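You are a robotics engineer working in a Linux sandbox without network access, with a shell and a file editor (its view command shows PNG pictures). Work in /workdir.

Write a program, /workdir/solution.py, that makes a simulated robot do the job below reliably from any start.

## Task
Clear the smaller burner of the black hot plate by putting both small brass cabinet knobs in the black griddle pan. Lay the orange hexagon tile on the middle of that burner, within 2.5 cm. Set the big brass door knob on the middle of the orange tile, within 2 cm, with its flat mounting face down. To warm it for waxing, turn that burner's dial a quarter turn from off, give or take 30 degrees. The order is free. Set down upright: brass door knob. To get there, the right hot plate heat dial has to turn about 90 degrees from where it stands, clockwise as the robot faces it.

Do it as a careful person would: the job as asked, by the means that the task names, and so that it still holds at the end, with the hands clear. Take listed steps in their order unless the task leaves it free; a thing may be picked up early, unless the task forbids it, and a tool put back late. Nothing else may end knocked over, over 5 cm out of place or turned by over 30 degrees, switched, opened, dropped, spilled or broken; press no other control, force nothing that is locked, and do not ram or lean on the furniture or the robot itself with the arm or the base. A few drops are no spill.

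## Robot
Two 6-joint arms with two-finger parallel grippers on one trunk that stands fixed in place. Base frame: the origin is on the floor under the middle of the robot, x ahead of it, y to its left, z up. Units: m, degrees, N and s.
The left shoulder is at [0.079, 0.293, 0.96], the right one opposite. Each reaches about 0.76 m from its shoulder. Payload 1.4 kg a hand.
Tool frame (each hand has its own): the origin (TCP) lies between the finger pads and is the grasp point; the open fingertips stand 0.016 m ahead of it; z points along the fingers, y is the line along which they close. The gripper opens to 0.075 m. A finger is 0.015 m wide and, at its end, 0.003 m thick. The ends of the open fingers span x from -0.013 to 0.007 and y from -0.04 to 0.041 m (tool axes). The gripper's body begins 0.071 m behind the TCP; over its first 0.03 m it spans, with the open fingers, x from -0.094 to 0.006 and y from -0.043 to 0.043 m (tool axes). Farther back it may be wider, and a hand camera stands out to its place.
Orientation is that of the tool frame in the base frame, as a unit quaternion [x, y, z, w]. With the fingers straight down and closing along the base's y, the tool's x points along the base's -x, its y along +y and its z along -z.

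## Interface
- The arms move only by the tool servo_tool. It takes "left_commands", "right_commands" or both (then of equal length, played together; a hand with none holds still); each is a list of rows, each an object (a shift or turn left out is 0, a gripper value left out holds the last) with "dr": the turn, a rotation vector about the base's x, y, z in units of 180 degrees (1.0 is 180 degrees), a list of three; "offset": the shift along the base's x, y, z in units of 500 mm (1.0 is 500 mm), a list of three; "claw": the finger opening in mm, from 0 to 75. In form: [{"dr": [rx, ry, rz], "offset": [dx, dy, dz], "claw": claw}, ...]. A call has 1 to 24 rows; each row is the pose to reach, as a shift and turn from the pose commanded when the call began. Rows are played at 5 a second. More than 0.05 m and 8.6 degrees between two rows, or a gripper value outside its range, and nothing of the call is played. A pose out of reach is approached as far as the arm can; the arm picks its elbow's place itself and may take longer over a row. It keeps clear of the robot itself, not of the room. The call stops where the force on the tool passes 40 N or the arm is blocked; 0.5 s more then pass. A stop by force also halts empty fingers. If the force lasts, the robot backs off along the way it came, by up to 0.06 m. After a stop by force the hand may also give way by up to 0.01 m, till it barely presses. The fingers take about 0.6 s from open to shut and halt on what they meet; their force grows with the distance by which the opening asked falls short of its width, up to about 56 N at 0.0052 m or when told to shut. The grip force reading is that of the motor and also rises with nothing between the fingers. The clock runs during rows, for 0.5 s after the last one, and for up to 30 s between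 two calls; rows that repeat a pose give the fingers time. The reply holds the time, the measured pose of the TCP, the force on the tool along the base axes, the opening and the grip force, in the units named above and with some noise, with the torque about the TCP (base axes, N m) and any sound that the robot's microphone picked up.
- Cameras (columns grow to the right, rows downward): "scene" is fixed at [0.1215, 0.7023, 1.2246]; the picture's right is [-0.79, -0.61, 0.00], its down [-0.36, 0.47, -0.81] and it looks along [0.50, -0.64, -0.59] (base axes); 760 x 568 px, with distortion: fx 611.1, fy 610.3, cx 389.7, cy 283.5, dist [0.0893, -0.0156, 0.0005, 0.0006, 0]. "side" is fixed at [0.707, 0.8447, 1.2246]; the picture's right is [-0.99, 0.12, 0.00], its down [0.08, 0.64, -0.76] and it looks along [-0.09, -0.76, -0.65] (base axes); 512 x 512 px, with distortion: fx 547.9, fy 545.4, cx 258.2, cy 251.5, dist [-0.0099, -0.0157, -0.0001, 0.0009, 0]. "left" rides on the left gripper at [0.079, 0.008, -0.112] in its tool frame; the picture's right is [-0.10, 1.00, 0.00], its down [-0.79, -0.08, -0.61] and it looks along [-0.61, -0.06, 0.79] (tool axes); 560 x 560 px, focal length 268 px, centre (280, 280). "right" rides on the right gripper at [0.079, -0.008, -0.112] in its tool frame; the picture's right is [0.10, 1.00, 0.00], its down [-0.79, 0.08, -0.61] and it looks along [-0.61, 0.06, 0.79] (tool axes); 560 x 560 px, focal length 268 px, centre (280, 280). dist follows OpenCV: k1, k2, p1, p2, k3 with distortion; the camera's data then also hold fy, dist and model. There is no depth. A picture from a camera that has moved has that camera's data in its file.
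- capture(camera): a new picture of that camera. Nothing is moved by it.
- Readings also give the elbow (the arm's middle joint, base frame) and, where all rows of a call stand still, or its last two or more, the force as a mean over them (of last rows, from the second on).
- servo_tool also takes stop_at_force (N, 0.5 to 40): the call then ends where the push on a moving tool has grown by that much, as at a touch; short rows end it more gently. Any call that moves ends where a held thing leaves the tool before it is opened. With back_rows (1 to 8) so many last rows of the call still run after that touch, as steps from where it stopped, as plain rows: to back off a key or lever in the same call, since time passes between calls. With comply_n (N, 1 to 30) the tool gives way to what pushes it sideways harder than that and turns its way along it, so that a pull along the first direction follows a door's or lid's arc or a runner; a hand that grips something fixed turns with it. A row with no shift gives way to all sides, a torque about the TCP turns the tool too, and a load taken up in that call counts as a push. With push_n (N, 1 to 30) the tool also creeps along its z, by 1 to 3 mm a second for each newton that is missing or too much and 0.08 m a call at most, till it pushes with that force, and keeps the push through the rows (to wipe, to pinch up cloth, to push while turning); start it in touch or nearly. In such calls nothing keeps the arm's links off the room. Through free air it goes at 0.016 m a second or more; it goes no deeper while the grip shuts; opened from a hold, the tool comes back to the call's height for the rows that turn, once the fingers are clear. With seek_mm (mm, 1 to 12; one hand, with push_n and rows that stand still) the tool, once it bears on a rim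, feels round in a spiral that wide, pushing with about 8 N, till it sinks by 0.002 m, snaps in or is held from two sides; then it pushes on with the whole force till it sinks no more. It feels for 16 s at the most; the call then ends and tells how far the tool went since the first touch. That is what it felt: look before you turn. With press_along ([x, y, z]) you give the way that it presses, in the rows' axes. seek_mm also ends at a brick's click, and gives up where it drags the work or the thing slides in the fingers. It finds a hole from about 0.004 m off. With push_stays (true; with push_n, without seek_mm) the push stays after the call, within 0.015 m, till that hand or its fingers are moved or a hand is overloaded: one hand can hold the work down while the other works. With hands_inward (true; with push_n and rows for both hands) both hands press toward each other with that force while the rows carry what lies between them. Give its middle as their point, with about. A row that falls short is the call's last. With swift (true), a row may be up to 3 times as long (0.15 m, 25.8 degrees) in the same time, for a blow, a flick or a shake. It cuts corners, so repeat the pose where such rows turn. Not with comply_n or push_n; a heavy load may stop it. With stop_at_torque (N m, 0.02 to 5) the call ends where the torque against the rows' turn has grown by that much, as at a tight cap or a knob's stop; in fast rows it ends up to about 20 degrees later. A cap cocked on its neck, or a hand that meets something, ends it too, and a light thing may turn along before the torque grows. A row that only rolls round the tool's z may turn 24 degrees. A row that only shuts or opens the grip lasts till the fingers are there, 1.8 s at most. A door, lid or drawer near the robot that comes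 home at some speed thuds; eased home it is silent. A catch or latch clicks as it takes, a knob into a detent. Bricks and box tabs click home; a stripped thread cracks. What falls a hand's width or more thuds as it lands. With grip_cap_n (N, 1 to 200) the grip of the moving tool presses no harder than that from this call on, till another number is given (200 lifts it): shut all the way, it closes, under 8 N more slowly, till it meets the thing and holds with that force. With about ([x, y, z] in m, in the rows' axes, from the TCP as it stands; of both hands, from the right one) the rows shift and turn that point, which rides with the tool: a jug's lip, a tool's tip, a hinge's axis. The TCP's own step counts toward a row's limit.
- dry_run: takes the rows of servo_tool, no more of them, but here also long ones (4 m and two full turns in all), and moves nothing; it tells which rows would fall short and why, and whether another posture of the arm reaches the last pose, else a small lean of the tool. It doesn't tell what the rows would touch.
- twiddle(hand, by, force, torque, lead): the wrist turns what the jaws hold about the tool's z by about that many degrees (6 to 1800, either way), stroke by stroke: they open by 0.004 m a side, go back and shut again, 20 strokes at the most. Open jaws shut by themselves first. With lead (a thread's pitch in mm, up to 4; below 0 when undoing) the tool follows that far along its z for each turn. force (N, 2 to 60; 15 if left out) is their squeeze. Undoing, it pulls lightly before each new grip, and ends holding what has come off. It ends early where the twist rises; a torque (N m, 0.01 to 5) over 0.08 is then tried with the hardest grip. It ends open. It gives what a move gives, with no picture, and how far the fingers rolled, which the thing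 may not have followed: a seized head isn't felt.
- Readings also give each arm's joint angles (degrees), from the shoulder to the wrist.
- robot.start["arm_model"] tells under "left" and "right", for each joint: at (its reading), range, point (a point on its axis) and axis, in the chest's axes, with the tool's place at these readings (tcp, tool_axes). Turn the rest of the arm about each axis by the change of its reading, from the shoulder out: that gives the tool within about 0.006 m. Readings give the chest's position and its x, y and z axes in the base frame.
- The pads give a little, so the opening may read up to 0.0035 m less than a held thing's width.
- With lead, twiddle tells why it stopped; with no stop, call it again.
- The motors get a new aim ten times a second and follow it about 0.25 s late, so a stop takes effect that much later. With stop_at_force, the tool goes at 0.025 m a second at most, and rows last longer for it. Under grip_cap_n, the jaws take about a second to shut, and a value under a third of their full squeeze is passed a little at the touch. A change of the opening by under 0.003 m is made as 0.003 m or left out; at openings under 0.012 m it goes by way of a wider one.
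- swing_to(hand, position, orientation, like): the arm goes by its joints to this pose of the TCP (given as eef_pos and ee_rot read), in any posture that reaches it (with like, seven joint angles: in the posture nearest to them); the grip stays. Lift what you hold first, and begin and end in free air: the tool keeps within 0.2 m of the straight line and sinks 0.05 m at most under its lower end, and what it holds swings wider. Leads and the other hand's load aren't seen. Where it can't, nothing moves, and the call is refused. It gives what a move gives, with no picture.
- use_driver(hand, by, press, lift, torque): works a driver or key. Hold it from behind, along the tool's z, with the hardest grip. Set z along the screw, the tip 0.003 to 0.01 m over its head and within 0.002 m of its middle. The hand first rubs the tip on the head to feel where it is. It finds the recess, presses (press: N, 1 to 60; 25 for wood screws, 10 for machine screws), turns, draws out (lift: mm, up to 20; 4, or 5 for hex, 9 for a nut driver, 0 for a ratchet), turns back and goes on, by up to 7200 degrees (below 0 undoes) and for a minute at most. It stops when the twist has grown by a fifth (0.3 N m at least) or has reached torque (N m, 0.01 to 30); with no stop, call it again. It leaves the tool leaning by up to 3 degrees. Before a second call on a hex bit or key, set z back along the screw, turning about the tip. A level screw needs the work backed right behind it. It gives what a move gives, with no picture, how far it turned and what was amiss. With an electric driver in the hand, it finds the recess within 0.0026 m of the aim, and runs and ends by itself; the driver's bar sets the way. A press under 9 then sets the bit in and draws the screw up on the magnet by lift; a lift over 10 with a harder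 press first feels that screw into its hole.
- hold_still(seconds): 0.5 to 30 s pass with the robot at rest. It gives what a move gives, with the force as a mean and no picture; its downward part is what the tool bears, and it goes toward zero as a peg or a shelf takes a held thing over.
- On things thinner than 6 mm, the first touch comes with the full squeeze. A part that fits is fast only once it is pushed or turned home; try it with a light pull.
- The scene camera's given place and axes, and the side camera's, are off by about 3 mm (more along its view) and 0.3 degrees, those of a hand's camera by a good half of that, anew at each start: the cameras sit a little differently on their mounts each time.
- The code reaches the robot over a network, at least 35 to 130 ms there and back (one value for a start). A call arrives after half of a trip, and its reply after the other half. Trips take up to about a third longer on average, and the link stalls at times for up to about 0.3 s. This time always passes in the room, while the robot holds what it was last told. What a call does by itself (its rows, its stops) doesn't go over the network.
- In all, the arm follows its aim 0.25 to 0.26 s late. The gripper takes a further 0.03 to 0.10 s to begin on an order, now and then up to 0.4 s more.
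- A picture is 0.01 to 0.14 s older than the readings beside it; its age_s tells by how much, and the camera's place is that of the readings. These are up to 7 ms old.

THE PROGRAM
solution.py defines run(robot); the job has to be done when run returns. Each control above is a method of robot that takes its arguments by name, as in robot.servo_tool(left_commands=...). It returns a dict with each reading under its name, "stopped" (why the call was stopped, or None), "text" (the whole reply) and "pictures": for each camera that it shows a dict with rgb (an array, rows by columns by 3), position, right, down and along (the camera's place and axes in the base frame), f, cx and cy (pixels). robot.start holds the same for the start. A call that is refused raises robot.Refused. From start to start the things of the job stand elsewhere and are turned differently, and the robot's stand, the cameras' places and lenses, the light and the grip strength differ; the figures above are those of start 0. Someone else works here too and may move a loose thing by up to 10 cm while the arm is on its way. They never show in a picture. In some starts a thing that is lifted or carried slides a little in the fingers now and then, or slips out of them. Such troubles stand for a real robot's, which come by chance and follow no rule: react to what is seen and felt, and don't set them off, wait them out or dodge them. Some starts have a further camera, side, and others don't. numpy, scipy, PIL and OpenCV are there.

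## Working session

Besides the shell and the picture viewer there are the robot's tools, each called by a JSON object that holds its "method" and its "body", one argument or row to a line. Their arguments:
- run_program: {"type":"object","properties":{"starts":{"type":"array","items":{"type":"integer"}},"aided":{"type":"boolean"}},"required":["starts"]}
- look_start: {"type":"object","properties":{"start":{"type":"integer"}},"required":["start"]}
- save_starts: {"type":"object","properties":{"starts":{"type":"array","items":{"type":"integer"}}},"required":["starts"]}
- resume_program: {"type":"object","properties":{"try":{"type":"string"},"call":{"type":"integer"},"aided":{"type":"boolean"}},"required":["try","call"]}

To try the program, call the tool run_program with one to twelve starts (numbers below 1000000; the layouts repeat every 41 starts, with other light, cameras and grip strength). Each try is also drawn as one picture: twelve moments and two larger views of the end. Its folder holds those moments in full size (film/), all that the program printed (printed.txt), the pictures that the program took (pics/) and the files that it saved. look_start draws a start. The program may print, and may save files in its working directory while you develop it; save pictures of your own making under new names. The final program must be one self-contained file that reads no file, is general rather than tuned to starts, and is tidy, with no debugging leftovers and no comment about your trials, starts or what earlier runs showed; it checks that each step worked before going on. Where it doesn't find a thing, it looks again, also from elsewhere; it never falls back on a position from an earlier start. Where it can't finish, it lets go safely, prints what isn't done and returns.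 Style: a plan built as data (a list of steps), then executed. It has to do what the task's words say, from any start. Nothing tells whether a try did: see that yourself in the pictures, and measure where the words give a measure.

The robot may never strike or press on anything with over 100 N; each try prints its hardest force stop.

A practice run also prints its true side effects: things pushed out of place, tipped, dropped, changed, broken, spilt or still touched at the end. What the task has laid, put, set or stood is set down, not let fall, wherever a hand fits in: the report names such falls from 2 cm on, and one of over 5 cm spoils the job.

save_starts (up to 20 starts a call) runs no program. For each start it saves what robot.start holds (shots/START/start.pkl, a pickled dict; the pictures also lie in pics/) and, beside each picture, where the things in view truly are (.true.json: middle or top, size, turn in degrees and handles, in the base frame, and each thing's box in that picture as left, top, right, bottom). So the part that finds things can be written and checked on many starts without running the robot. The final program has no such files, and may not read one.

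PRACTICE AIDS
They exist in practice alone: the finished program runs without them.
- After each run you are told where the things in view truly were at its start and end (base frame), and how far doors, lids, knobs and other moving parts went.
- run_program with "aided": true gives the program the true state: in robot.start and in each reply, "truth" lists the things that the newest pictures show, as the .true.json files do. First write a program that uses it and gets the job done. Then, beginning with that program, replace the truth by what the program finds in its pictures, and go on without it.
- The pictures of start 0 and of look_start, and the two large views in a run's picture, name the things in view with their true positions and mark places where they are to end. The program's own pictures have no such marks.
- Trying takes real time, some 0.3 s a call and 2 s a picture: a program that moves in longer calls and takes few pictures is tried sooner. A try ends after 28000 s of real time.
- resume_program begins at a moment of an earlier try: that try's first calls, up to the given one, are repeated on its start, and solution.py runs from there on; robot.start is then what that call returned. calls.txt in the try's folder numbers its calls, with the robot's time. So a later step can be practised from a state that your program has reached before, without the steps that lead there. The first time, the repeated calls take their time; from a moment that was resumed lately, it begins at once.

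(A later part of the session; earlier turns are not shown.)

{"method": "run_program", "body": {
  "starts": [264,265,266,267,268,269,270,271,272,273,274,275]
}}

```text
start 264: the program ran to its end; ended at 394 s after 175 calls; force stops 0; side effects: none; picture: runs/067_start264/film.png
truly, at the start (base frame, m): cabinet knob middle [0.59, -0.02, 0.527], turned 180.0 degrees; griddle pan middle [0.686, 0.167, 0.537], turned -30.0 degrees; cabinet knob middle [0.65, 0.0, 0.527], turned 180.0 degrees; hexagon floor tile middle [0.5, -0.27, 0.493], turned 180.0 degrees; right plate top [0.64, -0.035, 0.515], turned -90.0 degrees; brass door knob middle [0.632, -0.281, 0.472], turned -118.0 degrees; right hot plate heat dial middle [0.499, -0.035, 0.479], turned to 210.0 degrees (shut 210.0, open 0.0); soda cup middle [0.53, -0.525, 0.815], turned 180.0 degrees; finish nail box middle [0.5, -0.27, 0.465], turned 180.0 degrees; left hot plate heat dial middle [0.499, 0.215, 0.479], turned to 210.0 degrees (shut 210.0, open 0.0)
truly, at the end (base frame, m): cabinet knob middle [0.621, 0.238, 0.532], turned -155.0 degrees; griddle pan middle [0.686, 0.167, 0.537], turned -30.0 degrees; cabinet knob middle [0.621, 0.167, 0.532], turned -166.0 degrees; hexagon floor tile middle [0.645, -0.032, 0.518], turned 170.0 degrees; right plate top [0.64, -0.035, 0.515], turned -90.0 degrees; brass door knob middle [0.648, -0.032, 0.554], turned -109.0 degrees; right hot plate heat dial middle [0.498, -0.035, 0.479], turned to 121.1 degrees (shut 210.0, open 0.0); soda cup middle [0.53, -0.525, 0.815], turned 180.0 degrees
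truly, parts that move: right hot plate heat dial turns from 210 (shut) to 0 (open) degrees: 210 at the start, 121.1 to 210 on the way, 121.1 at the end; left hot plate heat dial turns from 210 (shut) to 0 (open) degrees: 210 at the start, 210 to 210 on the way, 210 at the end; microwave door turns from 0 (shut) to 100 (open) degrees: 0 at the start, 0 to 0 on the way, 0 at the end
Next: the work place found
Next: one cabinet knob in the pan
Next: both cabinet knobs in the pan
Next: both cabinet knobs in the pan
Next: the tile drawn over an edge
Next: the tile on the burner
Next: the door knob upright on the tile's middle
Next: the dial a quarter turn from off
The job is done.

start 265: the program ran to its end; ended at 434 s after 189 calls; force stops 0; side effects: none; picture: runs/067_start265/film.png
truly, at the start (base frame, m): cabinet knob middle [0.59, 0.03, 0.527], turned 180.0 degrees; griddle pan middle [0.686, 0.217, 0.537], turned -30.0 degrees; cabinet knob middle [0.65, 0.05, 0.527], turned 180.0 degrees; hexagon floor tile middle [0.5, -0.22, 0.493], turned 180.0 degrees; right plate top [0.64, 0.015, 0.515], turned -90.0 degrees; brass door knob middle [0.608, -0.191, 0.472], turned 103.0 degrees; right hot plate heat dial middle [0.499, 0.015, 0.479], turned to 210.0 degrees (shut 210.0, open 0.0); soda cup middle [0.53, -0.475, 0.815], turned 180.0 degrees; left hot plate heat dial middle [0.499, 0.265, 0.479], turned to 210.0 degrees (shut 210.0, open 0.0); finish nail box middle [0.5, -0.22, 0.465], turned 180.0 degrees; hot plate middle [0.635, 0.14, 0.477], turned -90.0 degrees
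truly, at the end (base frame, m): cabinet knob middle [0.62, 0.288, 0.532], turned -158.0 degrees; griddle pan middle [0.685, 0.216, 0.537], turned -30.0 degrees; cabinet knob middle [0.621, 0.218, 0.532], turned -165.0 degrees; hexagon floor tile middle [0.644, 0.02, 0.518], turned -118.0 degrees; right plate top [0.639, 0.014, 0.515], turned -90.0 degrees; brass door knob middle [0.645, 0.017, 0.554], turned 133.0 degrees; right hot plate heat dial middle [0.498, 0.015, 0.479], turned to 123.6 degrees (shut 210.0, open 0.0); soda cup middle [0.53, -0.475, 0.815], turned 180.0 degrees
truly, parts that move: right hot plate heat dial turns from 210 (shut) to 0 (open) degrees: 210 at the start, 123.6 to 210 on the way, 123.6 at the end; left hot plate heat dial turns from 210 (shut) to 0 (open) degrees: 210 at the start, 210 to 210 on the way, 210 at the end; microwave door turns from 0 (shut) to 100 (open) degrees: 0 at the start, 0 to 0 on the way, 0 at the end
Next: the work place found
Next: one cabinet knob in the pan
Next: both cabinet knobs in the pan
Next: the tile drawn over an edge
Next: the tile drawn over an edge
Next: the tile on the burner
Next: the door knob upright on the tile's middle
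Next: the door knob upright on the tile's middle
Next: the dial a quarter turn from off
The job is done.

start 266: the program ran to its end; ended at 566 s after 255 calls; force stops 0; side effects: none; picture: runs/067_start266/film.png
truly, at the start (base frame, m): cabinet knob middle [0.64, 0.08, 0.527], turned 180.0 degrees; griddle pan middle [0.736, 0.267, 0.537], turned -30.0 degrees; cabinet knob middle [0.7, 0.1, 0.527], turned 180.0 degrees; hexagon floor tile middle [0.55, -0.17, 0.493], turned 180.0 degrees; right plate top [0.69, 0.065, 0.515], turned -90.0 degrees; brass door knob middle [0.687, -0.189, 0.472], turned -136.0 degrees; right hot plate heat dial middle [0.549, 0.065, 0.479], turned to 210.0 degrees (shut 210.0, open 0.0); soda cup middle [0.58, -0.425, 0.815], turned 180.0 degrees; finish nail box middle [0.55, -0.17, 0.465], turned 180.0 degrees; takeout box middle [0.75, -0.46, 0.77], turned -90.0 degrees; microwave door middle [0.498, -0.564, 0.591], turned to 0.0 degrees (shut 0.0, open 100.0); left hot plate heat dial middle [0.549, 0.315, 0.479], turned to 210.0 degrees (shut 210.0, open 0.0)
truly, at the end (base frame, m): cabinet knob middle [0.665, 0.344, 0.532], turned -160.0 degrees; griddle pan middle [0.724, 0.27, 0.537], turned -35.0 degrees; cabinet knob middle [0.662, 0.274, 0.532], turned -169.0 degrees; hexagon floor tile middle [0.657, 0.071, 0.518], turned -124.0 degrees; right plate top [0.661, 0.072, 0.515], turned -95.0 degrees; brass door knob middle [0.658, 0.071, 0.554], turned -96.0 degrees; right hot plate heat dial middle [0.52, 0.084, 0.479], turned to 121.0 degrees (shut 210.0, open 0.0); soda cup middle [0.58, -0.425, 0.815], turned 180.0 degrees
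truly, parts that move: right hot plate heat dial turns from 210 (shut) to 0 (open) degrees: 210 at the start, 121 to 210 on the way, 121 at the end; microwave door turns from 0 (shut) to 100 (open) degrees: 0 at the start, 0 to 0 on the way, 0 at the end; left hot plate heat dial turns from 210 (shut) to 0 (open) degrees: 210 at the start, 210 to 210 on the way, 210 at the end
Next: the work place found
Next: one cabinet knob in the pan
Next: both cabinet knobs in the pan
Next: the work place found
Next: both cabinet knobs in the pan
Next: the tile drawn over an edge
Next: the tile on the burner
Next: the tile on the burner's middle
Next: the door knob upright on the tile's middle
Next: the door knob upright on the tile's middle
Next: the door knob upright on the tile's middle
Next: the dial a quarter turn from off
The job is done.

start 267: the program ran to its end; ended at 366 s after 161 calls; force stops 0; side effects: none; picture: runs/067_start267/film.png
truly, at the start (base frame, m): cabinet knob middle [0.59, -0.02, 0.527], turned 180.0 degrees; griddle pan middle [0.686, 0.167, 0.537], turned -30.0 degrees; cabinet knob middle [0.65, 0.0, 0.527], turned 180.0 degrees; hexagon floor tile middle [0.5, -0.27, 0.493], turned 180.0 degrees; right plate top [0.64, -0.035, 0.515], turned -90.0 degrees; brass door knob middle [0.594, -0.27, 0.472], turned -1.0 degrees; right hot plate heat dial middle [0.499, -0.035, 0.479], turned to 210.0 degrees (shut 210.0, open 0.0); soda cup middle [0.53, -0.525, 0.815], turned 180.0 degrees; finish nail box middle [0.5, -0.27, 0.465], turned 180.0 degrees; left hot plate heat dial middle [0.499, 0.215, 0.479], turned to 210.0 degrees (shut 210.0, open 0.0); takeout box middle [0.7, -0.56, 0.77], turned -90.0 degrees
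truly, at the end (base frame, m): cabinet knob middle [0.62, 0.238, 0.532], turned -155.0 degrees; griddle pan middle [0.686, 0.167, 0.537], turned -30.0 degrees; cabinet knob middle [0.621, 0.168, 0.532], turned -172.0 degrees; hexagon floor tile middle [0.641, -0.032, 0.518], turned -122.0 degrees; right plate top [0.64, -0.035, 0.515], turned -90.0 degrees; brass door knob middle [0.643, -0.031, 0.554], turned 20.0 degrees; right hot plate heat dial middle [0.498, -0.035, 0.479], turned to 121.1 degrees (shut 210.0, open 0.0); soda cup middle [0.53, -0.525, 0.815], turned 180.0 degrees
truly, parts that move: right hot plate heat dial turns from 210 (shut) to 0 (open) degrees: 210 at the start, 121.1 to 210 on the way, 121.1 at the end; left hot plate heat dial turns from 210 (shut) to 0 (open) degrees: 210 at the start, 210 to 210 on the way, 210 at the end; microwave door turns from 0 (shut) to 100 (open) degrees: 0 at the start, 0 to 0 on the way, 0 at the end
Next: the work place found
Next: one cabinet knob in the pan
Next: both cabinet knobs in the pan
Next: both cabinet knobs in the pan
Next: the tile drawn over an edge
Next: the tile on the burner
Next: the door knob upright on the tile's middle
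Next: the dial a quarter turn from off
The job is done.

start 268: the program ran to its end; ended at 334 s after 146 calls; force stops 0; side effects: none; picture: runs/067_start268/film.png
truly, at the start (base frame, m): cabinet knob middle [0.54, -0.02, 0.527], turned 180.0 degrees; griddle pan middle [0.636, 0.167, 0.537], turned -30.0 degrees; cabinet knob middle [0.6, 0.0, 0.527], turned 180.0 degrees; hexagon floor tile middle [0.45, -0.27, 0.493], turned 180.0 degrees; right plate top [0.59, -0.035, 0.515], turned -90.0 degrees; brass door knob middle [0.565, -0.31, 0.472], turned 25.0 degrees; right hot plate heat dial middle [0.449, -0.035, 0.479], turned to 210.0 degrees (shut 210.0, open 0.0); soda cup middle [0.48, -0.525, 0.815], turned 180.0 degrees; takeout box middle [0.65, -0.56, 0.77], turned -90.0 degrees; finish nail box middle [0.45, -0.27, 0.465], turned 180.0 degrees; left hot plate heat dial middle [0.449, 0.215, 0.479], turned to 210.0 degrees (shut 210.0, open 0.0); microwave door middle [0.398, -0.664, 0.591], turned to 0.0 degrees (shut 0.0, open 100.0); hot plate middle [0.585, 0.09, 0.477], turned -90.0 degrees
truly, at the end (base frame, m): cabinet knob middle [0.572, 0.238, 0.532], turned -157.0 degrees; griddle pan middle [0.636, 0.167, 0.537], turned -30.0 degrees; cabinet knob middle [0.57, 0.167, 0.532], turned -167.0 degrees; hexagon floor tile middle [0.594, -0.033, 0.518], turned 166.0 degrees; right plate top [0.59, -0.035, 0.515], turned -90.0 degrees; brass door knob middle [0.593, -0.031, 0.554], turned 49.0 degrees; right hot plate heat dial middle [0.449, -0.035, 0.479], turned to 122.0 degrees (shut 210.0, open 0.0); soda cup middle [0.48, -0.525, 0.815], turned 180.0 degrees
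truly, parts that move: right hot plate heat dial turns from 210 (shut) to 0 (open) degrees: 210 at the start, 122 to 210 on the way, 122 at the end; left hot plate heat dial turns from 210 (shut) to 0 (open) degrees: 210 at the start, 210 to 210 on the way, 210 at the end; microwave door turns from 0 (shut) to 100 (open) degrees: 0 at the start, 0 to 0 on the way, 0 at the end
Next: the work place found
Next: one cabinet knob in the pan
Next: both cabinet knobs in the pan
Next: the tile drawn over an edge
Next: the tile on the burner
Next: the door knob upright on the tile's middle
Next: the dial a quarter turn from off
The job is done.

start 269: the program ran to its end; ended at 410 s after 178 calls; force stops 0; side effects: none; picture: runs/067_start269/film.png
truly, at the start (base frame, m): cabinet knob middle [0.59, -0.07, 0.527], turned 180.0 degrees; griddle pan middle [0.686, 0.117, 0.537], turned -30.0 degrees; cabinet knob middle [0.65, -0.05, 0.527], turned 180.0 degrees; hexagon floor tile middle [0.5, -0.32, 0.493], turned 180.0 degrees; right plate top [0.64, -0.085, 0.515], turned -90.0 degrees; brass door knob middle [0.638, -0.331, 0.472], turned -139.0 degrees; right hot plate heat dial middle [0.499, -0.085, 0.479], turned to 210.0 degrees (shut 210.0, open 0.0); left hot plate heat dial middle [0.499, 0.165, 0.479], turned to 210.0 degrees (shut 210.0, open 0.0); finish nail box middle [0.5, -0.32, 0.465], turned 180.0 degrees; soda cup middle [0.53, -0.575, 0.815], turned 180.0 degrees; hot plate middle [0.635, 0.04, 0.477], turned -90.0 degrees
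truly, at the end (base frame, m): cabinet knob middle [0.565, 0.122, 0.532], turned -163.0 degrees; griddle pan middle [0.686, 0.117, 0.537], turned -30.0 degrees; cabinet knob middle [0.625, 0.116, 0.532], turned -142.0 degrees; hexagon floor tile middle [0.646, -0.083, 0.518], turned 169.0 degrees; right plate top [0.64, -0.085, 0.515], turned -90.0 degrees; brass door knob middle [0.647, -0.082, 0.554], turned -115.0 degrees; right hot plate heat dial middle [0.498, -0.085, 0.479], turned to 119.8 degrees (shut 210.0, open 0.0); soda cup middle [0.53, -0.575, 0.815], turned 180.0 degrees
truly, parts that move: right hot plate heat dial turns from 210 (shut) to 0 (open) degrees: 210 at the start, 119.8 to 210 on the way, 119.8 at the end; left hot plate heat dial turns from 210 (shut) to 0 (open) degrees: 210 at the start, 210 to 210 on the way, 210 at the end; microwave door turns from 0 (shut) to 100 (open) degrees: 0 at the start, 0 to 0 on the way, 0 at the end
Next: the work place found
Next: one cabinet knob in the pan
Next: both cabinet knobs in the pan
Trouble: the second cabinet knob is no longer where it was
Next: both cabinet knobs in the pan
Next: both cabinet knobs in the pan
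Next: the tile drawn over an edge
Next: the tile on the burner
Next: the door knob upright on the tile's middle
Next: the dial a quarter turn from off
The job is done.

start 270: the program ran to its end; ended at 415 s after 165 calls; force stops 0; side effects: none; picture: runs/067_start270/film.png
truly, at the start (base frame, m): cabinet knob middle [0.54, 0.18, 0.527], turned -180.0 degrees; griddle pan middle [0.636, 0.367, 0.537], turned -30.0 degrees; cabinet knob middle [0.6, 0.2, 0.527], turned -180.0 degrees; hexagon floor tile middle [0.45, -0.07, 0.493], turned 180.0 degrees; right plate top [0.59, 0.165, 0.515], turned -90.0 degrees; brass door knob middle [0.573, -0.089, 0.472], turned 151.0 degrees; right hot plate heat dial middle [0.449, 0.165, 0.479], turned to 210.0 degrees (shut 210.0, open 0.0); soda cup middle [0.48, -0.325, 0.815], turned 180.0 degrees; finish nail box middle [0.45, -0.07, 0.465], turned 180.0 degrees; takeout box middle [0.65, -0.36, 0.77], turned -90.0 degrees; left hot plate heat dial middle [0.449, 0.415, 0.479], turned to 210.0 degrees (shut 210.0, open 0.0); microwave door middle [0.398, -0.464, 0.591], turned to 0.0 degrees (shut 0.0, open 100.0); hot plate middle [0.585, 0.29, 0.477], turned -90.0 degrees
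truly, at the end (base frame, m): cabinet knob middle [0.57, 0.435, 0.532], turned -147.0 degrees; griddle pan middle [0.636, 0.367, 0.537], turned -30.0 degrees; cabinet knob middle [0.572, 0.371, 0.532], turned -159.0 degrees; hexagon floor tile middle [0.593, 0.162, 0.518], turned -170.0 degrees; right plate top [0.59, 0.165, 0.515], turned -90.0 degrees; brass door knob middle [0.597, 0.16, 0.554], turned -161.0 degrees; right hot plate heat dial middle [0.448, 0.165, 0.479], turned to 119.6 degrees (shut 210.0, open 0.0); soda cup middle [0.48, -0.325, 0.815], turned 180.0 degrees; takeout box middle [0.52, -0.54, 0.76], turned -90.0 degrees; microwave door middle [0.398, -0.464, 0.591], turned to 0.0 degrees (shut 0.0, open 100.0); takeout box middle [0.65, -0.36, 0.77], turned -90.0 degrees
truly, parts that move: right hot plate heat dial turns from 210 (shut) to 0 (open) degrees: 210 at the start, 119.6 to 210 on the way, 119.6 at the end; left hot plate heat dial turns from 210 (shut) to 0 (open) degrees: 210 at the start, 210 to 210 on the way, 210 at the end; microwave door turns from 0 (shut) to 100 (open) degrees: 0 at the start, 0 to 0 on the way, 0 at the end
Next: the work place found
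Next: one cabinet knob in the pan
Next: both cabinet knobs in the pan
Next: the tile drawn over an edge
Next: the tile on the burner
Next: the door knob upright on the tile's middle
Next: the door knob upright on the tile's middle
Next: the dial a quarter turn from off
The job is done.

start 271: the program ran to its end; ended at 537 s after 215 calls; force stops 0; side effects: none; picture: runs/067_start271/film.png
truly, at the start (base frame, m): cabinet knob middle [0.59, 0.13, 0.527], turned 180.0 degrees; griddle pan middle [0.686, 0.317, 0.537], turned -30.0 degrees; cabinet knob middle [0.65, 0.15, 0.527], turned 180.0 degrees; hexagon floor tile middle [0.5, -0.12, 0.493], turned 180.0 degrees; right plate top [0.64, 0.115, 0.515], turned -90.0 degrees; brass door knob middle [0.623, -0.15, 0.472], turned 165.0 degrees; right hot plate heat dial middle [0.499, 0.115, 0.479], turned to 210.0 degrees (shut 210.0, open 0.0); soda cup middle [0.53, -0.375, 0.815], turned 180.0 degrees; finish nail box middle [0.5, -0.12, 0.465], turned 180.0 degrees; left hot plate heat dial middle [0.499, 0.365, 0.479], turned to 210.0 degrees (shut 210.0, open 0.0); takeout box middle [0.7, -0.41, 0.77], turned -90.0 degrees; hot plate middle [0.635, 0.24, 0.477], turned -90.0 degrees
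truly, at the end (base frame, m): cabinet knob middle [0.622, 0.384, 0.532], turned -150.0 degrees; griddle pan middle [0.686, 0.317, 0.537], turned -30.0 degrees; cabinet knob middle [0.622, 0.318, 0.532], turned -164.0 degrees; hexagon floor tile middle [0.644, 0.112, 0.518], turned -168.0 degrees; right plate top [0.64, 0.115, 0.515], turned -90.0 degrees; brass door knob middle [0.643, 0.112, 0.554], turned -141.0 degrees; right hot plate heat dial middle [0.499, 0.115, 0.479], turned to 121.7 degrees (shut 210.0, open 0.0); soda cup middle [0.53, -0.375, 0.815], turned 180.0 degrees; microwave door middle [0.448, -0.514, 0.591], turned to 0.0 degrees (shut 0.0, open 100.0); takeout box middle [0.57, -0.59, 0.76], turned -90.0 degrees
truly, parts that move: right hot plate heat dial turns from 210 (shut) to 0 (open) degrees: 210 at the start, 121.5 to 210 on the way, 121.7 at the end; left hot plate heat dial turns from 210 (shut) to 0 (open) degrees: 210 at the start, 210 to 210 on the way, 210 at the end; microwave door turns from 0 (shut) to 100 (open) degrees: 0 at the start, 0 to 0 on the way, 0 at the end
Next: the work place found
Next: one cabinet knob in the pan
Next: both cabinet knobs in the pan
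Next: the tile drawn over an edge
Next: the tile on the burner
Next: the door knob upright on the tile's middle
Trouble: the right arm was stopped: stopped in row 4 (right hand): the held thing left the tool; the commanded pose is now the measured one
Next: the door knob upright on the tile's middle
Next: the door knob upright on the tile's middle
Trouble: the left arm was stopped: stopped in row 9 (left hand): the held thing left the tool; the commanded pose is now the measured one
Next: the door knob upright on the tile's middle
Trouble: the door knob is no longer where it was
Next: the door knob upright on the tile's middle
Trouble: the door knob has fallen over
Next: the door knob upright on the tile's middle
Next: the dial a quarter turn from off
The job is done.

start 272: the program ran to its end; ended at 365 s after 157 calls; force stops 0; side effects: none; picture: runs/067_start272/film.png
truly, at the start (base frame, m): cabinet knob middle [0.54, 0.08, 0.527], turned 180.0 degrees; griddle pan middle [0.636, 0.267, 0.537], turned -30.0 degrees; cabinet knob middle [0.6, 0.1, 0.527], turned 180.0 degrees; hexagon floor tile middle [0.45, -0.17, 0.493], turned 180.0 degrees; right plate top [0.59, 0.065, 0.515], turned -90.0 degrees; brass door knob middle [0.586, -0.213, 0.472], turned 125.0 degrees; right hot plate heat dial middle [0.449, 0.065, 0.479], turned to 210.0 degrees (shut 210.0, open 0.0); soda cup middle [0.48, -0.425, 0.815], turned 180.0 degrees; finish nail box middle [0.45, -0.17, 0.465], turned 180.0 degrees; takeout box middle [0.65, -0.46, 0.77], turned -90.0 degrees; left hot plate heat dial middle [0.449, 0.315, 0.479], turned to 210.0 degrees (shut 210.0, open 0.0); hot plate middle [0.585, 0.19, 0.477], turned -90.0 degrees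; microwave door middle [0.398, -0.564, 0.591], turned to 0.0 degrees (shut 0.0, open 100.0)
truly, at the end (base frame, m): cabinet knob middle [0.572, 0.337, 0.532], turned -152.0 degrees; griddle pan middle [0.636, 0.267, 0.537], turned -30.0 degrees; cabinet knob middle [0.571, 0.268, 0.532], turned -162.0 degrees; hexagon floor tile middle [0.593, 0.067, 0.518], turned -127.0 degrees; right plate top [0.59, 0.065, 0.515], turned -90.0 degrees; brass door knob middle [0.595, 0.067, 0.554], turned 151.0 degrees; right hot plate heat dial middle [0.449, 0.065, 0.479], turned to 119.5 degrees (shut 210.0, open 0.0); soda cup middle [0.48, -0.425, 0.815], turned 180.0 degrees; microwave door middle [0.398, -0.564, 0.591], turned to 0.0 degrees (shut 0.0, open 100.0); takeout box middle [0.52, -0.64, 0.76], turned -90.0 degrees
truly, parts that move: right hot plate heat dial turns from 210 (shut) to 0 (open) degrees: 210 at the start, 119.5 to 210 on the way, 119.5 at the end; left hot plate heat dial turns from 210 (shut) to 0 (open) degrees: 210 at the start, 210 to 210 on the way, 210 at the end; microwave door turns from 0 (shut) to 100 (open) degrees: 0 at the start, 0 to 0 on the way, 0 at the end
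Next: the work place found
Next: one cabinet knob in the pan
Next: both cabinet knobs in the pan
Next: the tile drawn over an edge
Next: the tile on the burner
Next: the door knob upright on the tile's middle
Next: the dial a quarter turn from off
Next: the dial a quarter turn from off
The job is done.

start 273: the program ran to its end; ended at 385 s after 167 calls; force stops 0; side effects: none; picture: runs/067_start273/film.png
truly, at the start (base frame, m): cabinet knob middle [0.59, 0.03, 0.527], turned 180.0 degrees; griddle pan middle [0.686, 0.217, 0.537], turned -30.0 degrees; cabinet knob middle [0.65, 0.05, 0.527], turned 180.0 degrees; hexagon floor tile middle [0.5, -0.22, 0.493], turned 180.0 degrees; right plate top [0.64, 0.015, 0.515], turned -90.0 degrees; brass door knob middle [0.617, -0.213, 0.472], turned 139.0 degrees; right hot plate heat dial middle [0.499, 0.015, 0.479], turned to 210.0 degrees (shut 210.0, open 0.0); soda cup middle [0.53, -0.475, 0.815], turned 180.0 degrees; left hot plate heat dial middle [0.499, 0.265, 0.479], turned to 210.0 degrees (shut 210.0, open 0.0); finish nail box middle [0.5, -0.22, 0.465], turned 180.0 degrees; hot plate middle [0.635, 0.14, 0.477], turned -90.0 degrees
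truly, at the end (base frame, m): cabinet knob middle [0.621, 0.289, 0.532], turned -155.0 degrees; griddle pan middle [0.686, 0.217, 0.537], turned -30.0 degrees; cabinet knob middle [0.62, 0.22, 0.532], turned -160.0 degrees; hexagon floor tile middle [0.649, 0.02, 0.518], turned -131.0 degrees; right plate top [0.64, 0.015, 0.515], turned -90.0 degrees; brass door knob middle [0.652, 0.02, 0.554], turned 143.0 degrees; right hot plate heat dial middle [0.498, 0.015, 0.479], turned to 119.5 degrees (shut 210.0, open 0.0); soda cup middle [0.53, -0.475, 0.815], turned 180.0 degrees
truly, parts that move: right hot plate heat dial turns from 210 (shut) to 0 (open) degrees: 210 at the start, 119.5 to 210 on the way, 119.5 at the end; left hot plate heat dial turns from 210 (shut) to 0 (open) degrees: 210 at the start, 210 to 210 on the way, 210 at the end; microwave door turns from 0 (shut) to 100 (open) degrees: 0 at the start, 0 to 0 on the way, 0 at the end
Next: the work place found
Next: one cabinet knob in the pan
Next: both cabinet knobs in the pan
Trouble: the first cabinet knob is no longer where it was
Next: both cabinet knobs in the pan
Next: the tile drawn over an edge
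Next: the tile on the burner
Next: the door knob upright on the tile's middle
Next: the dial a quarter turn from off
Next: the dial a quarter turn from off
The job is done.

start 274: the program ran to its end; ended at 360 s after 153 calls; force stops 0; side effects: none; picture: runs/067_start274/film.png
truly, at the start (base frame, m): cabinet knob middle [0.438, -0.396, 0.527], turned 135.0 degrees; griddle pan middle [0.638, -0.331, 0.537], turned -75.0 degrees; cabinet knob middle [0.495, -0.424, 0.527], turned 135.0 degrees; hexagon floor tile middle [0.198, -0.509, 0.493], turned 135.0 degrees; right plate top [0.463, -0.442, 0.515], turned -135.0 degrees; brass door knob middle [0.252, -0.655, 0.472], turned 119.0 degrees; right hot plate heat dial middle [0.363, -0.342, 0.479], turned to 210.0 degrees (shut 210.0, open 0.0); soda cup middle [0.039, -0.711, 0.815], turned 135.0 degrees; finish nail box middle [0.198, -0.509, 0.465], turned 135.0 degrees; left hot plate heat dial middle [0.54, -0.165, 0.479], turned to 210.0 degrees (shut 210.0, open 0.0)
truly, at the end (base frame, m): cabinet knob middle [0.62, -0.222, 0.532], turned 157.0 degrees; griddle pan middle [0.638, -0.331, 0.537], turned -75.0 degrees; cabinet knob middle [0.597, -0.282, 0.532], turned 153.0 degrees; hexagon floor tile middle [0.469, -0.443, 0.518], turned -176.0 degrees; right plate top [0.463, -0.442, 0.515], turned -135.0 degrees; brass door knob middle [0.471, -0.444, 0.554], turned 161.0 degrees; right hot plate heat dial middle [0.363, -0.342, 0.479], turned to 114.9 degrees (shut 210.0, open 0.0); soda cup middle [0.039, -0.711, 0.815], turned 135.0 degrees
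truly, parts that move: right hot plate heat dial turns from 210 (shut) to 0 (open) degrees: 210 at the start, 114.9 to 210 on the way, 114.9 at the end; left hot plate heat dial turns from 210 (shut) to 0 (open) degrees: 210 at the start, 210 to 210 on the way, 210 at the end; microwave door turns from 0 (shut) to 100 (open) degrees: 0 at the start, 0 to 0 on the way, 0 at the end
Next: the work place found
Next: one cabinet knob in the pan
Next: both cabinet knobs in the pan
Next: the tile drawn over an edge
Next: the tile on the burner
Next: the door knob upright on the tile's middle
Next: the dial a quarter turn from off
Next: the dial a quarter turn from off
The job is done.

start 275: the program ran to its end; ended at 426 s after 177 calls; force stops 0; side effects: none; picture: runs/067_start275/film.png
truly, at the start (base frame, m): cabinet knob middle [0.54, -0.02, 0.527], turned 180.0 degrees; griddle pan middle [0.636, 0.167, 0.537], turned -30.0 degrees; cabinet knob middle [0.6, 0.0, 0.527], turned 180.0 degrees; hexagon floor tile middle [0.45, -0.27, 0.493], turned 180.0 degrees; right plate top [0.59, -0.035, 0.515], turned -90.0 degrees; brass door knob middle [0.56, -0.24, 0.472], turned -108.0 degrees; right hot plate heat dial middle [0.449, -0.035, 0.479], turned to 210.0 degrees (shut 210.0, open 0.0); soda cup middle [0.48, -0.525, 0.815], turned 180.0 degrees; finish nail box middle [0.45, -0.27, 0.465], turned 180.0 degrees; takeout box middle [0.65, -0.56, 0.77], turned -90.0 degrees; left hot plate heat dial middle [0.449, 0.215, 0.479], turned to 210.0 degrees (shut 210.0, open 0.0); hot plate middle [0.585, 0.09, 0.477], turned -90.0 degrees; microwave door middle [0.398, -0.664, 0.591], turned to 0.0 degrees (shut 0.0, open 100.0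)
truly, at the end (base frame, m): cabinet knob middle [0.568, 0.24, 0.532], turned -153.0 degrees; griddle pan middle [0.635, 0.167, 0.537], turned -30.0 degrees; cabinet knob middle [0.545, 0.178, 0.532], turned -131.0 degrees; hexagon floor tile middle [0.593, -0.033, 0.518], turned 166.0 degrees; right plate top [0.589, -0.035, 0.515], turned -90.0 degrees; brass door knob middle [0.596, -0.032, 0.554], turned -88.0 degrees; right hot plate heat dial middle [0.448, -0.035, 0.479], turned to 122.4 degrees (shut 210.0, open 0.0); soda cup middle [0.48, -0.525, 0.815], turned 180.0 degrees
truly, parts that move: right hot plate heat dial turns from 210 (shut) to 0 (open) degrees: 210 at the start, 122.4 to 210 on the way, 122.4 at the end; left hot plate heat dial turns from 210 (shut) to 0 (open) degrees: 210 at the start, 210 to 210 on the way, 210 at the end; microwave door turns from 0 (shut) to 100 (open) degrees: 0 at the start, 0 to 0 on the way, 0 at the end
Next: the work place found
Next: one cabinet knob in the pan
Next: both cabinet knobs in the pan
Trouble: the second cabinet knob is no longer where it was
Next: both cabinet knobs in the pan
Next: both cabinet knobs in the pan
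Next: the tile drawn over an edge
Next: the tile on the burner
Next: the door knob upright on the tile's middle
Next: the dial a quarter turn from off
The job is done.
```

```bash
cd /workdir/dev; cat p8.py
```

```text
# ---------------------------------------------------------------- keeping track and getting about

SURE = 0.5
ASIDES = (0, 30, -30)
LIGHT_SQUEEZE = 6.5
WATCHED = {"left": [-0.06, 0.08, 0.06], "right": [-0.08, -0.12, 0.04]}


class Worker:
    """The two arms and what they know: they look, keep track of the things and get from place to place."""

    def __init__(self, robot):
        self.robot = robot
        self.arms = [Arm(robot, side) for side in SIDES]
        self.site = Site(robot, {arm.side: arm for arm in self.arms})
        self.things = make_things()
        self.tile, self.door_knob, *self.knobs = self.things
        self.box = None
        self.surveyed = False
        self.first_places = {}
        self.working = None
        self.cargo = None
        self.asides = cycle(ASIDES)

    def burner(self):
        return self.site.point(BURNER_TOP * Z)

    def obstacles(self, *ignored):
        loose = [thing.solid() for thing in self.things if thing.seen() and thing not in ignored]
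        return [*self.site.solids().values(), *loose, *filter(None, [self.box])]

    def supports(self, thing):
        """What a thing may rest on."""
        solids = self.site.solids()
        tile = self.tile.solid() if self.tile.seen() and thing is not self.tile else None
        return [solids[name] for name in ("counter", "plate", "burner", "pan", "pan rim")] + list(filter(None, [self.box, tile]))

    def look(self, arm, afresh=False):
        """A picture from a hand's camera, which also corrects that arm's joint offsets."""
        view = self.site.view(arm.side)
        self.site.update(view, afresh)
        return view

    def fixed_views(self):
        return [self.site.view(camera) for camera in self.site.fixed]

    def survey(self):
        """Find the work place from where the hands are, then more exactly from a good lookout for each of them."""
        site, fixed, aside = self.site, self.fixed_views(), next(self.asides)
        if not site.survey(fixed, [site.view(side) for side in SIDES]):
            for arm in self.arms:
                arm.swing(PARKED + arm.offset)
            fixed = self.fixed_views()
            site.survey(fixed, [site.view(side) for side in SIDES])
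        self.working, hands = self.arms[0], []
        for arm in self.arms[::-1]:
            self.go_to_lookout(arm, WATCHED[arm.side], aside)
            hands.append(site.view(arm.side))
        if not site.survey(fixed, hands):
            raise Trouble("the hot plate was not found")
        self.surveyed = True
        self.first_places = self.first_places or {landmark: site.pose(landmark)[:3] for landmark in ("plate", "pan")}
        self.observe(hands + fixed)

    def out_of_place(self, landmark):
        return flat_distance(self.site.pose(landmark)[:3], self.first_places[landmark])

    def go_to_lookout(self, arm, point, aside=0):
        """Bring a hand's camera over a point in the hot plate's frame, or draw the arm in where it can't get there."""
        moves = possible(plan_lookout, [(arm, self.site.point(point), self.obstacles(), aside)])
        self.travel(moves[0] if moves else self.parking(arm))

    def confirm(self, thing, views):
        """Check a thing where it was last seen and follow it if it shows close by. A hidden one is taken to be there."""
        supports = self.supports(thing)
        base = np.r_[thing.middle[:2], support(supports, thing.middle)]
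        middle = base + thing.rise(thing.axes) * Z
        for view in views:
            thing.screen(view, self.obstacles(thing))
        views = [view for view in views if thing.exposed(view, middle, thing.axes)]
        if views:
            pose, _ = thing.fit_on(views, base, thing.axes)
            if thing.share(views, *pose) < SURE or support(supports, pose[0]) != base[2]:
                return False
            self.note(thing, pose, views)
        return True

    def note(self, thing, pose, views):
        """Take a thing's pose as seen, and with the tile's that of the box, as long as it lies on that."""
        thing.middle, thing.axes = pose
        if thing is self.tile and abs(thing.base()[2] - self.site.pose("plate")[2] - BOX_HEIGHT) < 0.004:
            self.box = find_box(thing, views, self.box)

    def observe(self, views):
        """Confirm each thing where it was, or else search the pictures for it."""
        for thing in self.things:
            if thing.seen() and self.confirm(thing, views):
                thing.erase(views)
            else:
                thing.middle = None
        for thing in self.things:
            if not thing.seen():
                heights = [self.site.pose("plate")[2] + BOX_HEIGHT] if thing is self.tile else []
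                pose, share = find(thing, views, self.burner(), self.supports(thing), heights)
                if share > SURE:
                    self.note(thing, pose, views)
                    thing.erase(views)

    def look_around(self, afresh):
        """Look at all things, after a mishap afresh from a good lookout. While one is missing, look from elsewhere."""
        arm = self.working
        if arm:
            if afresh:
                self.go_to_lookout(arm, WATCHED[arm.side], next(self.asides))
            views = [self.look(arm, afresh)] + self.fixed_views()
            if any(self.site.has_moved(landmark, views) for landmark in self.first_places):
                self.surveyed = False
                return
            self.observe(views)
        lookouts = [(arm, point, aside) for aside in (0, 45, -45) for arm in self.arms
                    for point in ([-0.05, 0.1, 0.06], [-0.05, -0.2, 0.0])]
        for arm, point, aside in lookouts:
            if all(thing.seen() for thing in self.things):
                return
            self.go_to_lookout(arm, point, aside)
            self.observe([self.look(arm)] + self.fixed_views())

    def travel(self, move):
        """Go to the first pose of a move, with the other arm out of the way."""
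        arm = move.arm
        if self.working not in (None, arm):
            self.park(self.working)
        self.working = arm
        balls = np.r_[hand_balls(arm.opening()), hand_balls(move.opening) if self.cargo is None else self.cargo]
        route = plan_route(arm, arm.solve(*move.pose(0)), balls, self.obstacles())
        arm.swing(*route, claw=move.opening if self.cargo is None else None)

    def parking(self, arm):
        watched = self.site.point(grid([-0.16, -0.08, 0.0], [-0.28, -0.2, -0.1, 0.0, 0.1, 0.24], [0.06]))
        eyes = [self.robot.start["pictures"][camera]["position"] for camera in self.site.fixed]
        return plan_park(arm, watched, eyes, self.obstacles())

    def park(self, arm):
        self.travel(self.parking(arm))
        self.working = None

    def rest(self):
        """Draw the working arm in, and look at all things without it in the way."""
        if self.working:
            self.park(self.working)
            if self.surveyed:
                self.observe(self.fixed_views())

    def aim(self, thing, move):
        """Check with the hand's camera that a thing is still there, and shift the move by what the hand is off.

        A thing that others hide from there is taken to be where it was last seen.
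        """
        view = self.look(move.arm)
        for other in self.things:
            if other.seen() and other is not thing and other.colour == thing.colour:
                other.erase([view])
        thing.screen(view, self.obstacles(thing))
        if not thing.exposed(view, thing.middle, thing.axes):
            return
        across = square_to(thing.middle - view.eye)
        (middle, axes), _ = thing.fit([view], lambda values: (thing.middle + values @ across, thing.axes), [0.001, 0.001])
        resting, _ = thing.fit_resting([view], thing.middle, thing.axes)
        if (thing.share([view], middle, axes) < SURE or np.linalg.norm(middle - thing.middle) > 0.01
                or flat_distance(resting[0], thing.middle) > 0.025):
            raise Trouble(f"the {thing.name} is no longer where it was")
        move.shift = middle - thing.middle

    def pinch(self, thing, grasp, move):
        """Go to a round thing and close on it lightly and by small steps, so that the fingers don't knock it away."""
        arm = move.arm
        self.travel(move)
        self.aim(thing, move)
        arm.glide(*move.pose(1))
        self.aim(thing, move)
        thing.disturbed = True
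        arm.glide(*move.pose(2), step=0.005)
        for opening in np.arange(2 * thing.radius + 0.006, grasp.width[0] - 0.005, -0.004):
            if opening > 2 * thing.radius:
                arm.settle(*move.pose(2))
            arm.grip(opening, LIGHT_SQUEEZE)
            if arm.opening() > opening + 0.003:
                return
        raise Trouble(f"the fingers did not meet the {thing.name}")

    def drag(self, thing, grasp, move):
        """Draw a thing that the fingertips barely reach a little nearer, and let go of it."""
        arm = move.arm
        arm.glide(*move.pose(0), step=0.002, load=grasp.weight)
        arm.glide(*move.pose(1), step=0.002, load=0, learn=False)
        thing.middle = thing.middle + move.slide
        arm.grip(grasp.opening)
        arm.glide(*move.pose(2))
        arm.glide(*move.pose(3))

    def take(self, arm, thing, grasp, middle, axes, slide=0.0):
        """Shut the fingers on a thing in this pose and lift it, aside by the slide. Returns its pose in tool axes."""
        arm.grip(0, grasp.squeeze)
        if not grasp.width[0] < arm.opening() < grasp.width[1]:
            raise Trouble(f"the fingers did not get hold of the {thing.name}")
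        tcp, tool = arm.pose()
        held = (middle - tcp) @ tool * [1, 0, 1], tool.T @ axes
        corners = held[0] + thing.pieces.reshape(-1, 3) @ held[1].T
        self.cargo, thing.middle = np.c_[corners, np.full(len(corners), 0.003)], None
        arm.glide(arm.goal()[0] + LIFT * Z + slide, step=0.004, load=grasp.weight)
        return held

    def check_hold(self, arm, thing, held, views):
        """Make sure that a thing is still held, and see how it now sits in the fingers."""
        if arm.opening() < 0.003:
            raise Trouble(f"the {thing.name} has slipped out of the fingers")
        tcp, tool = arm.pose()

        def pose_of(values):
            swung = tool @ turn(1, values[2])
            return tcp + tool @ [values[0], 0, values[1]] + swung @ held[0], swung @ held[1]

        (middle, axes), _ = thing.fit(views, pose_of, [0.001, 0.001, 2.0])
        if thing.share(views, middle, axes) < SURE:
            return held
        return (middle - tcp) @ tool, tool.T @ axes

    def let_go(self):
        """Set down whatever the working hand holds, open it and draw it back."""
        arm, cargo, self.cargo = self.working, self.cargo, None
        if arm is None:
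            return
        tcp, axes = arm.pose()
        if arm.opening() > 0.003:
            if cargo is not None:
                points = tcp + cargo[:, :3] @ axes.T
                gap = (points[:, 2] - support(self.obstacles(), points)).min()
                arm.glide(tcp - np.clip(gap, 0, 0.2) * Z, step=0.004, load=0, learn=False)
            arm.grip(min(arm.opening() + 0.02, 0.075))
        arm.load = 0
        tcp, axes = arm.goal()
        if cargo is not None or clearance(arm.base, arm.joints(), hand_balls(arm.opening()), self.obstacles()) < 0.03:
            arm.glide(tcp - 0.04 * axes[:, 2] + 0.005 * Z, learn=False)
            arm.glide(arm.goal()[0] + 0.06 * Z)
```

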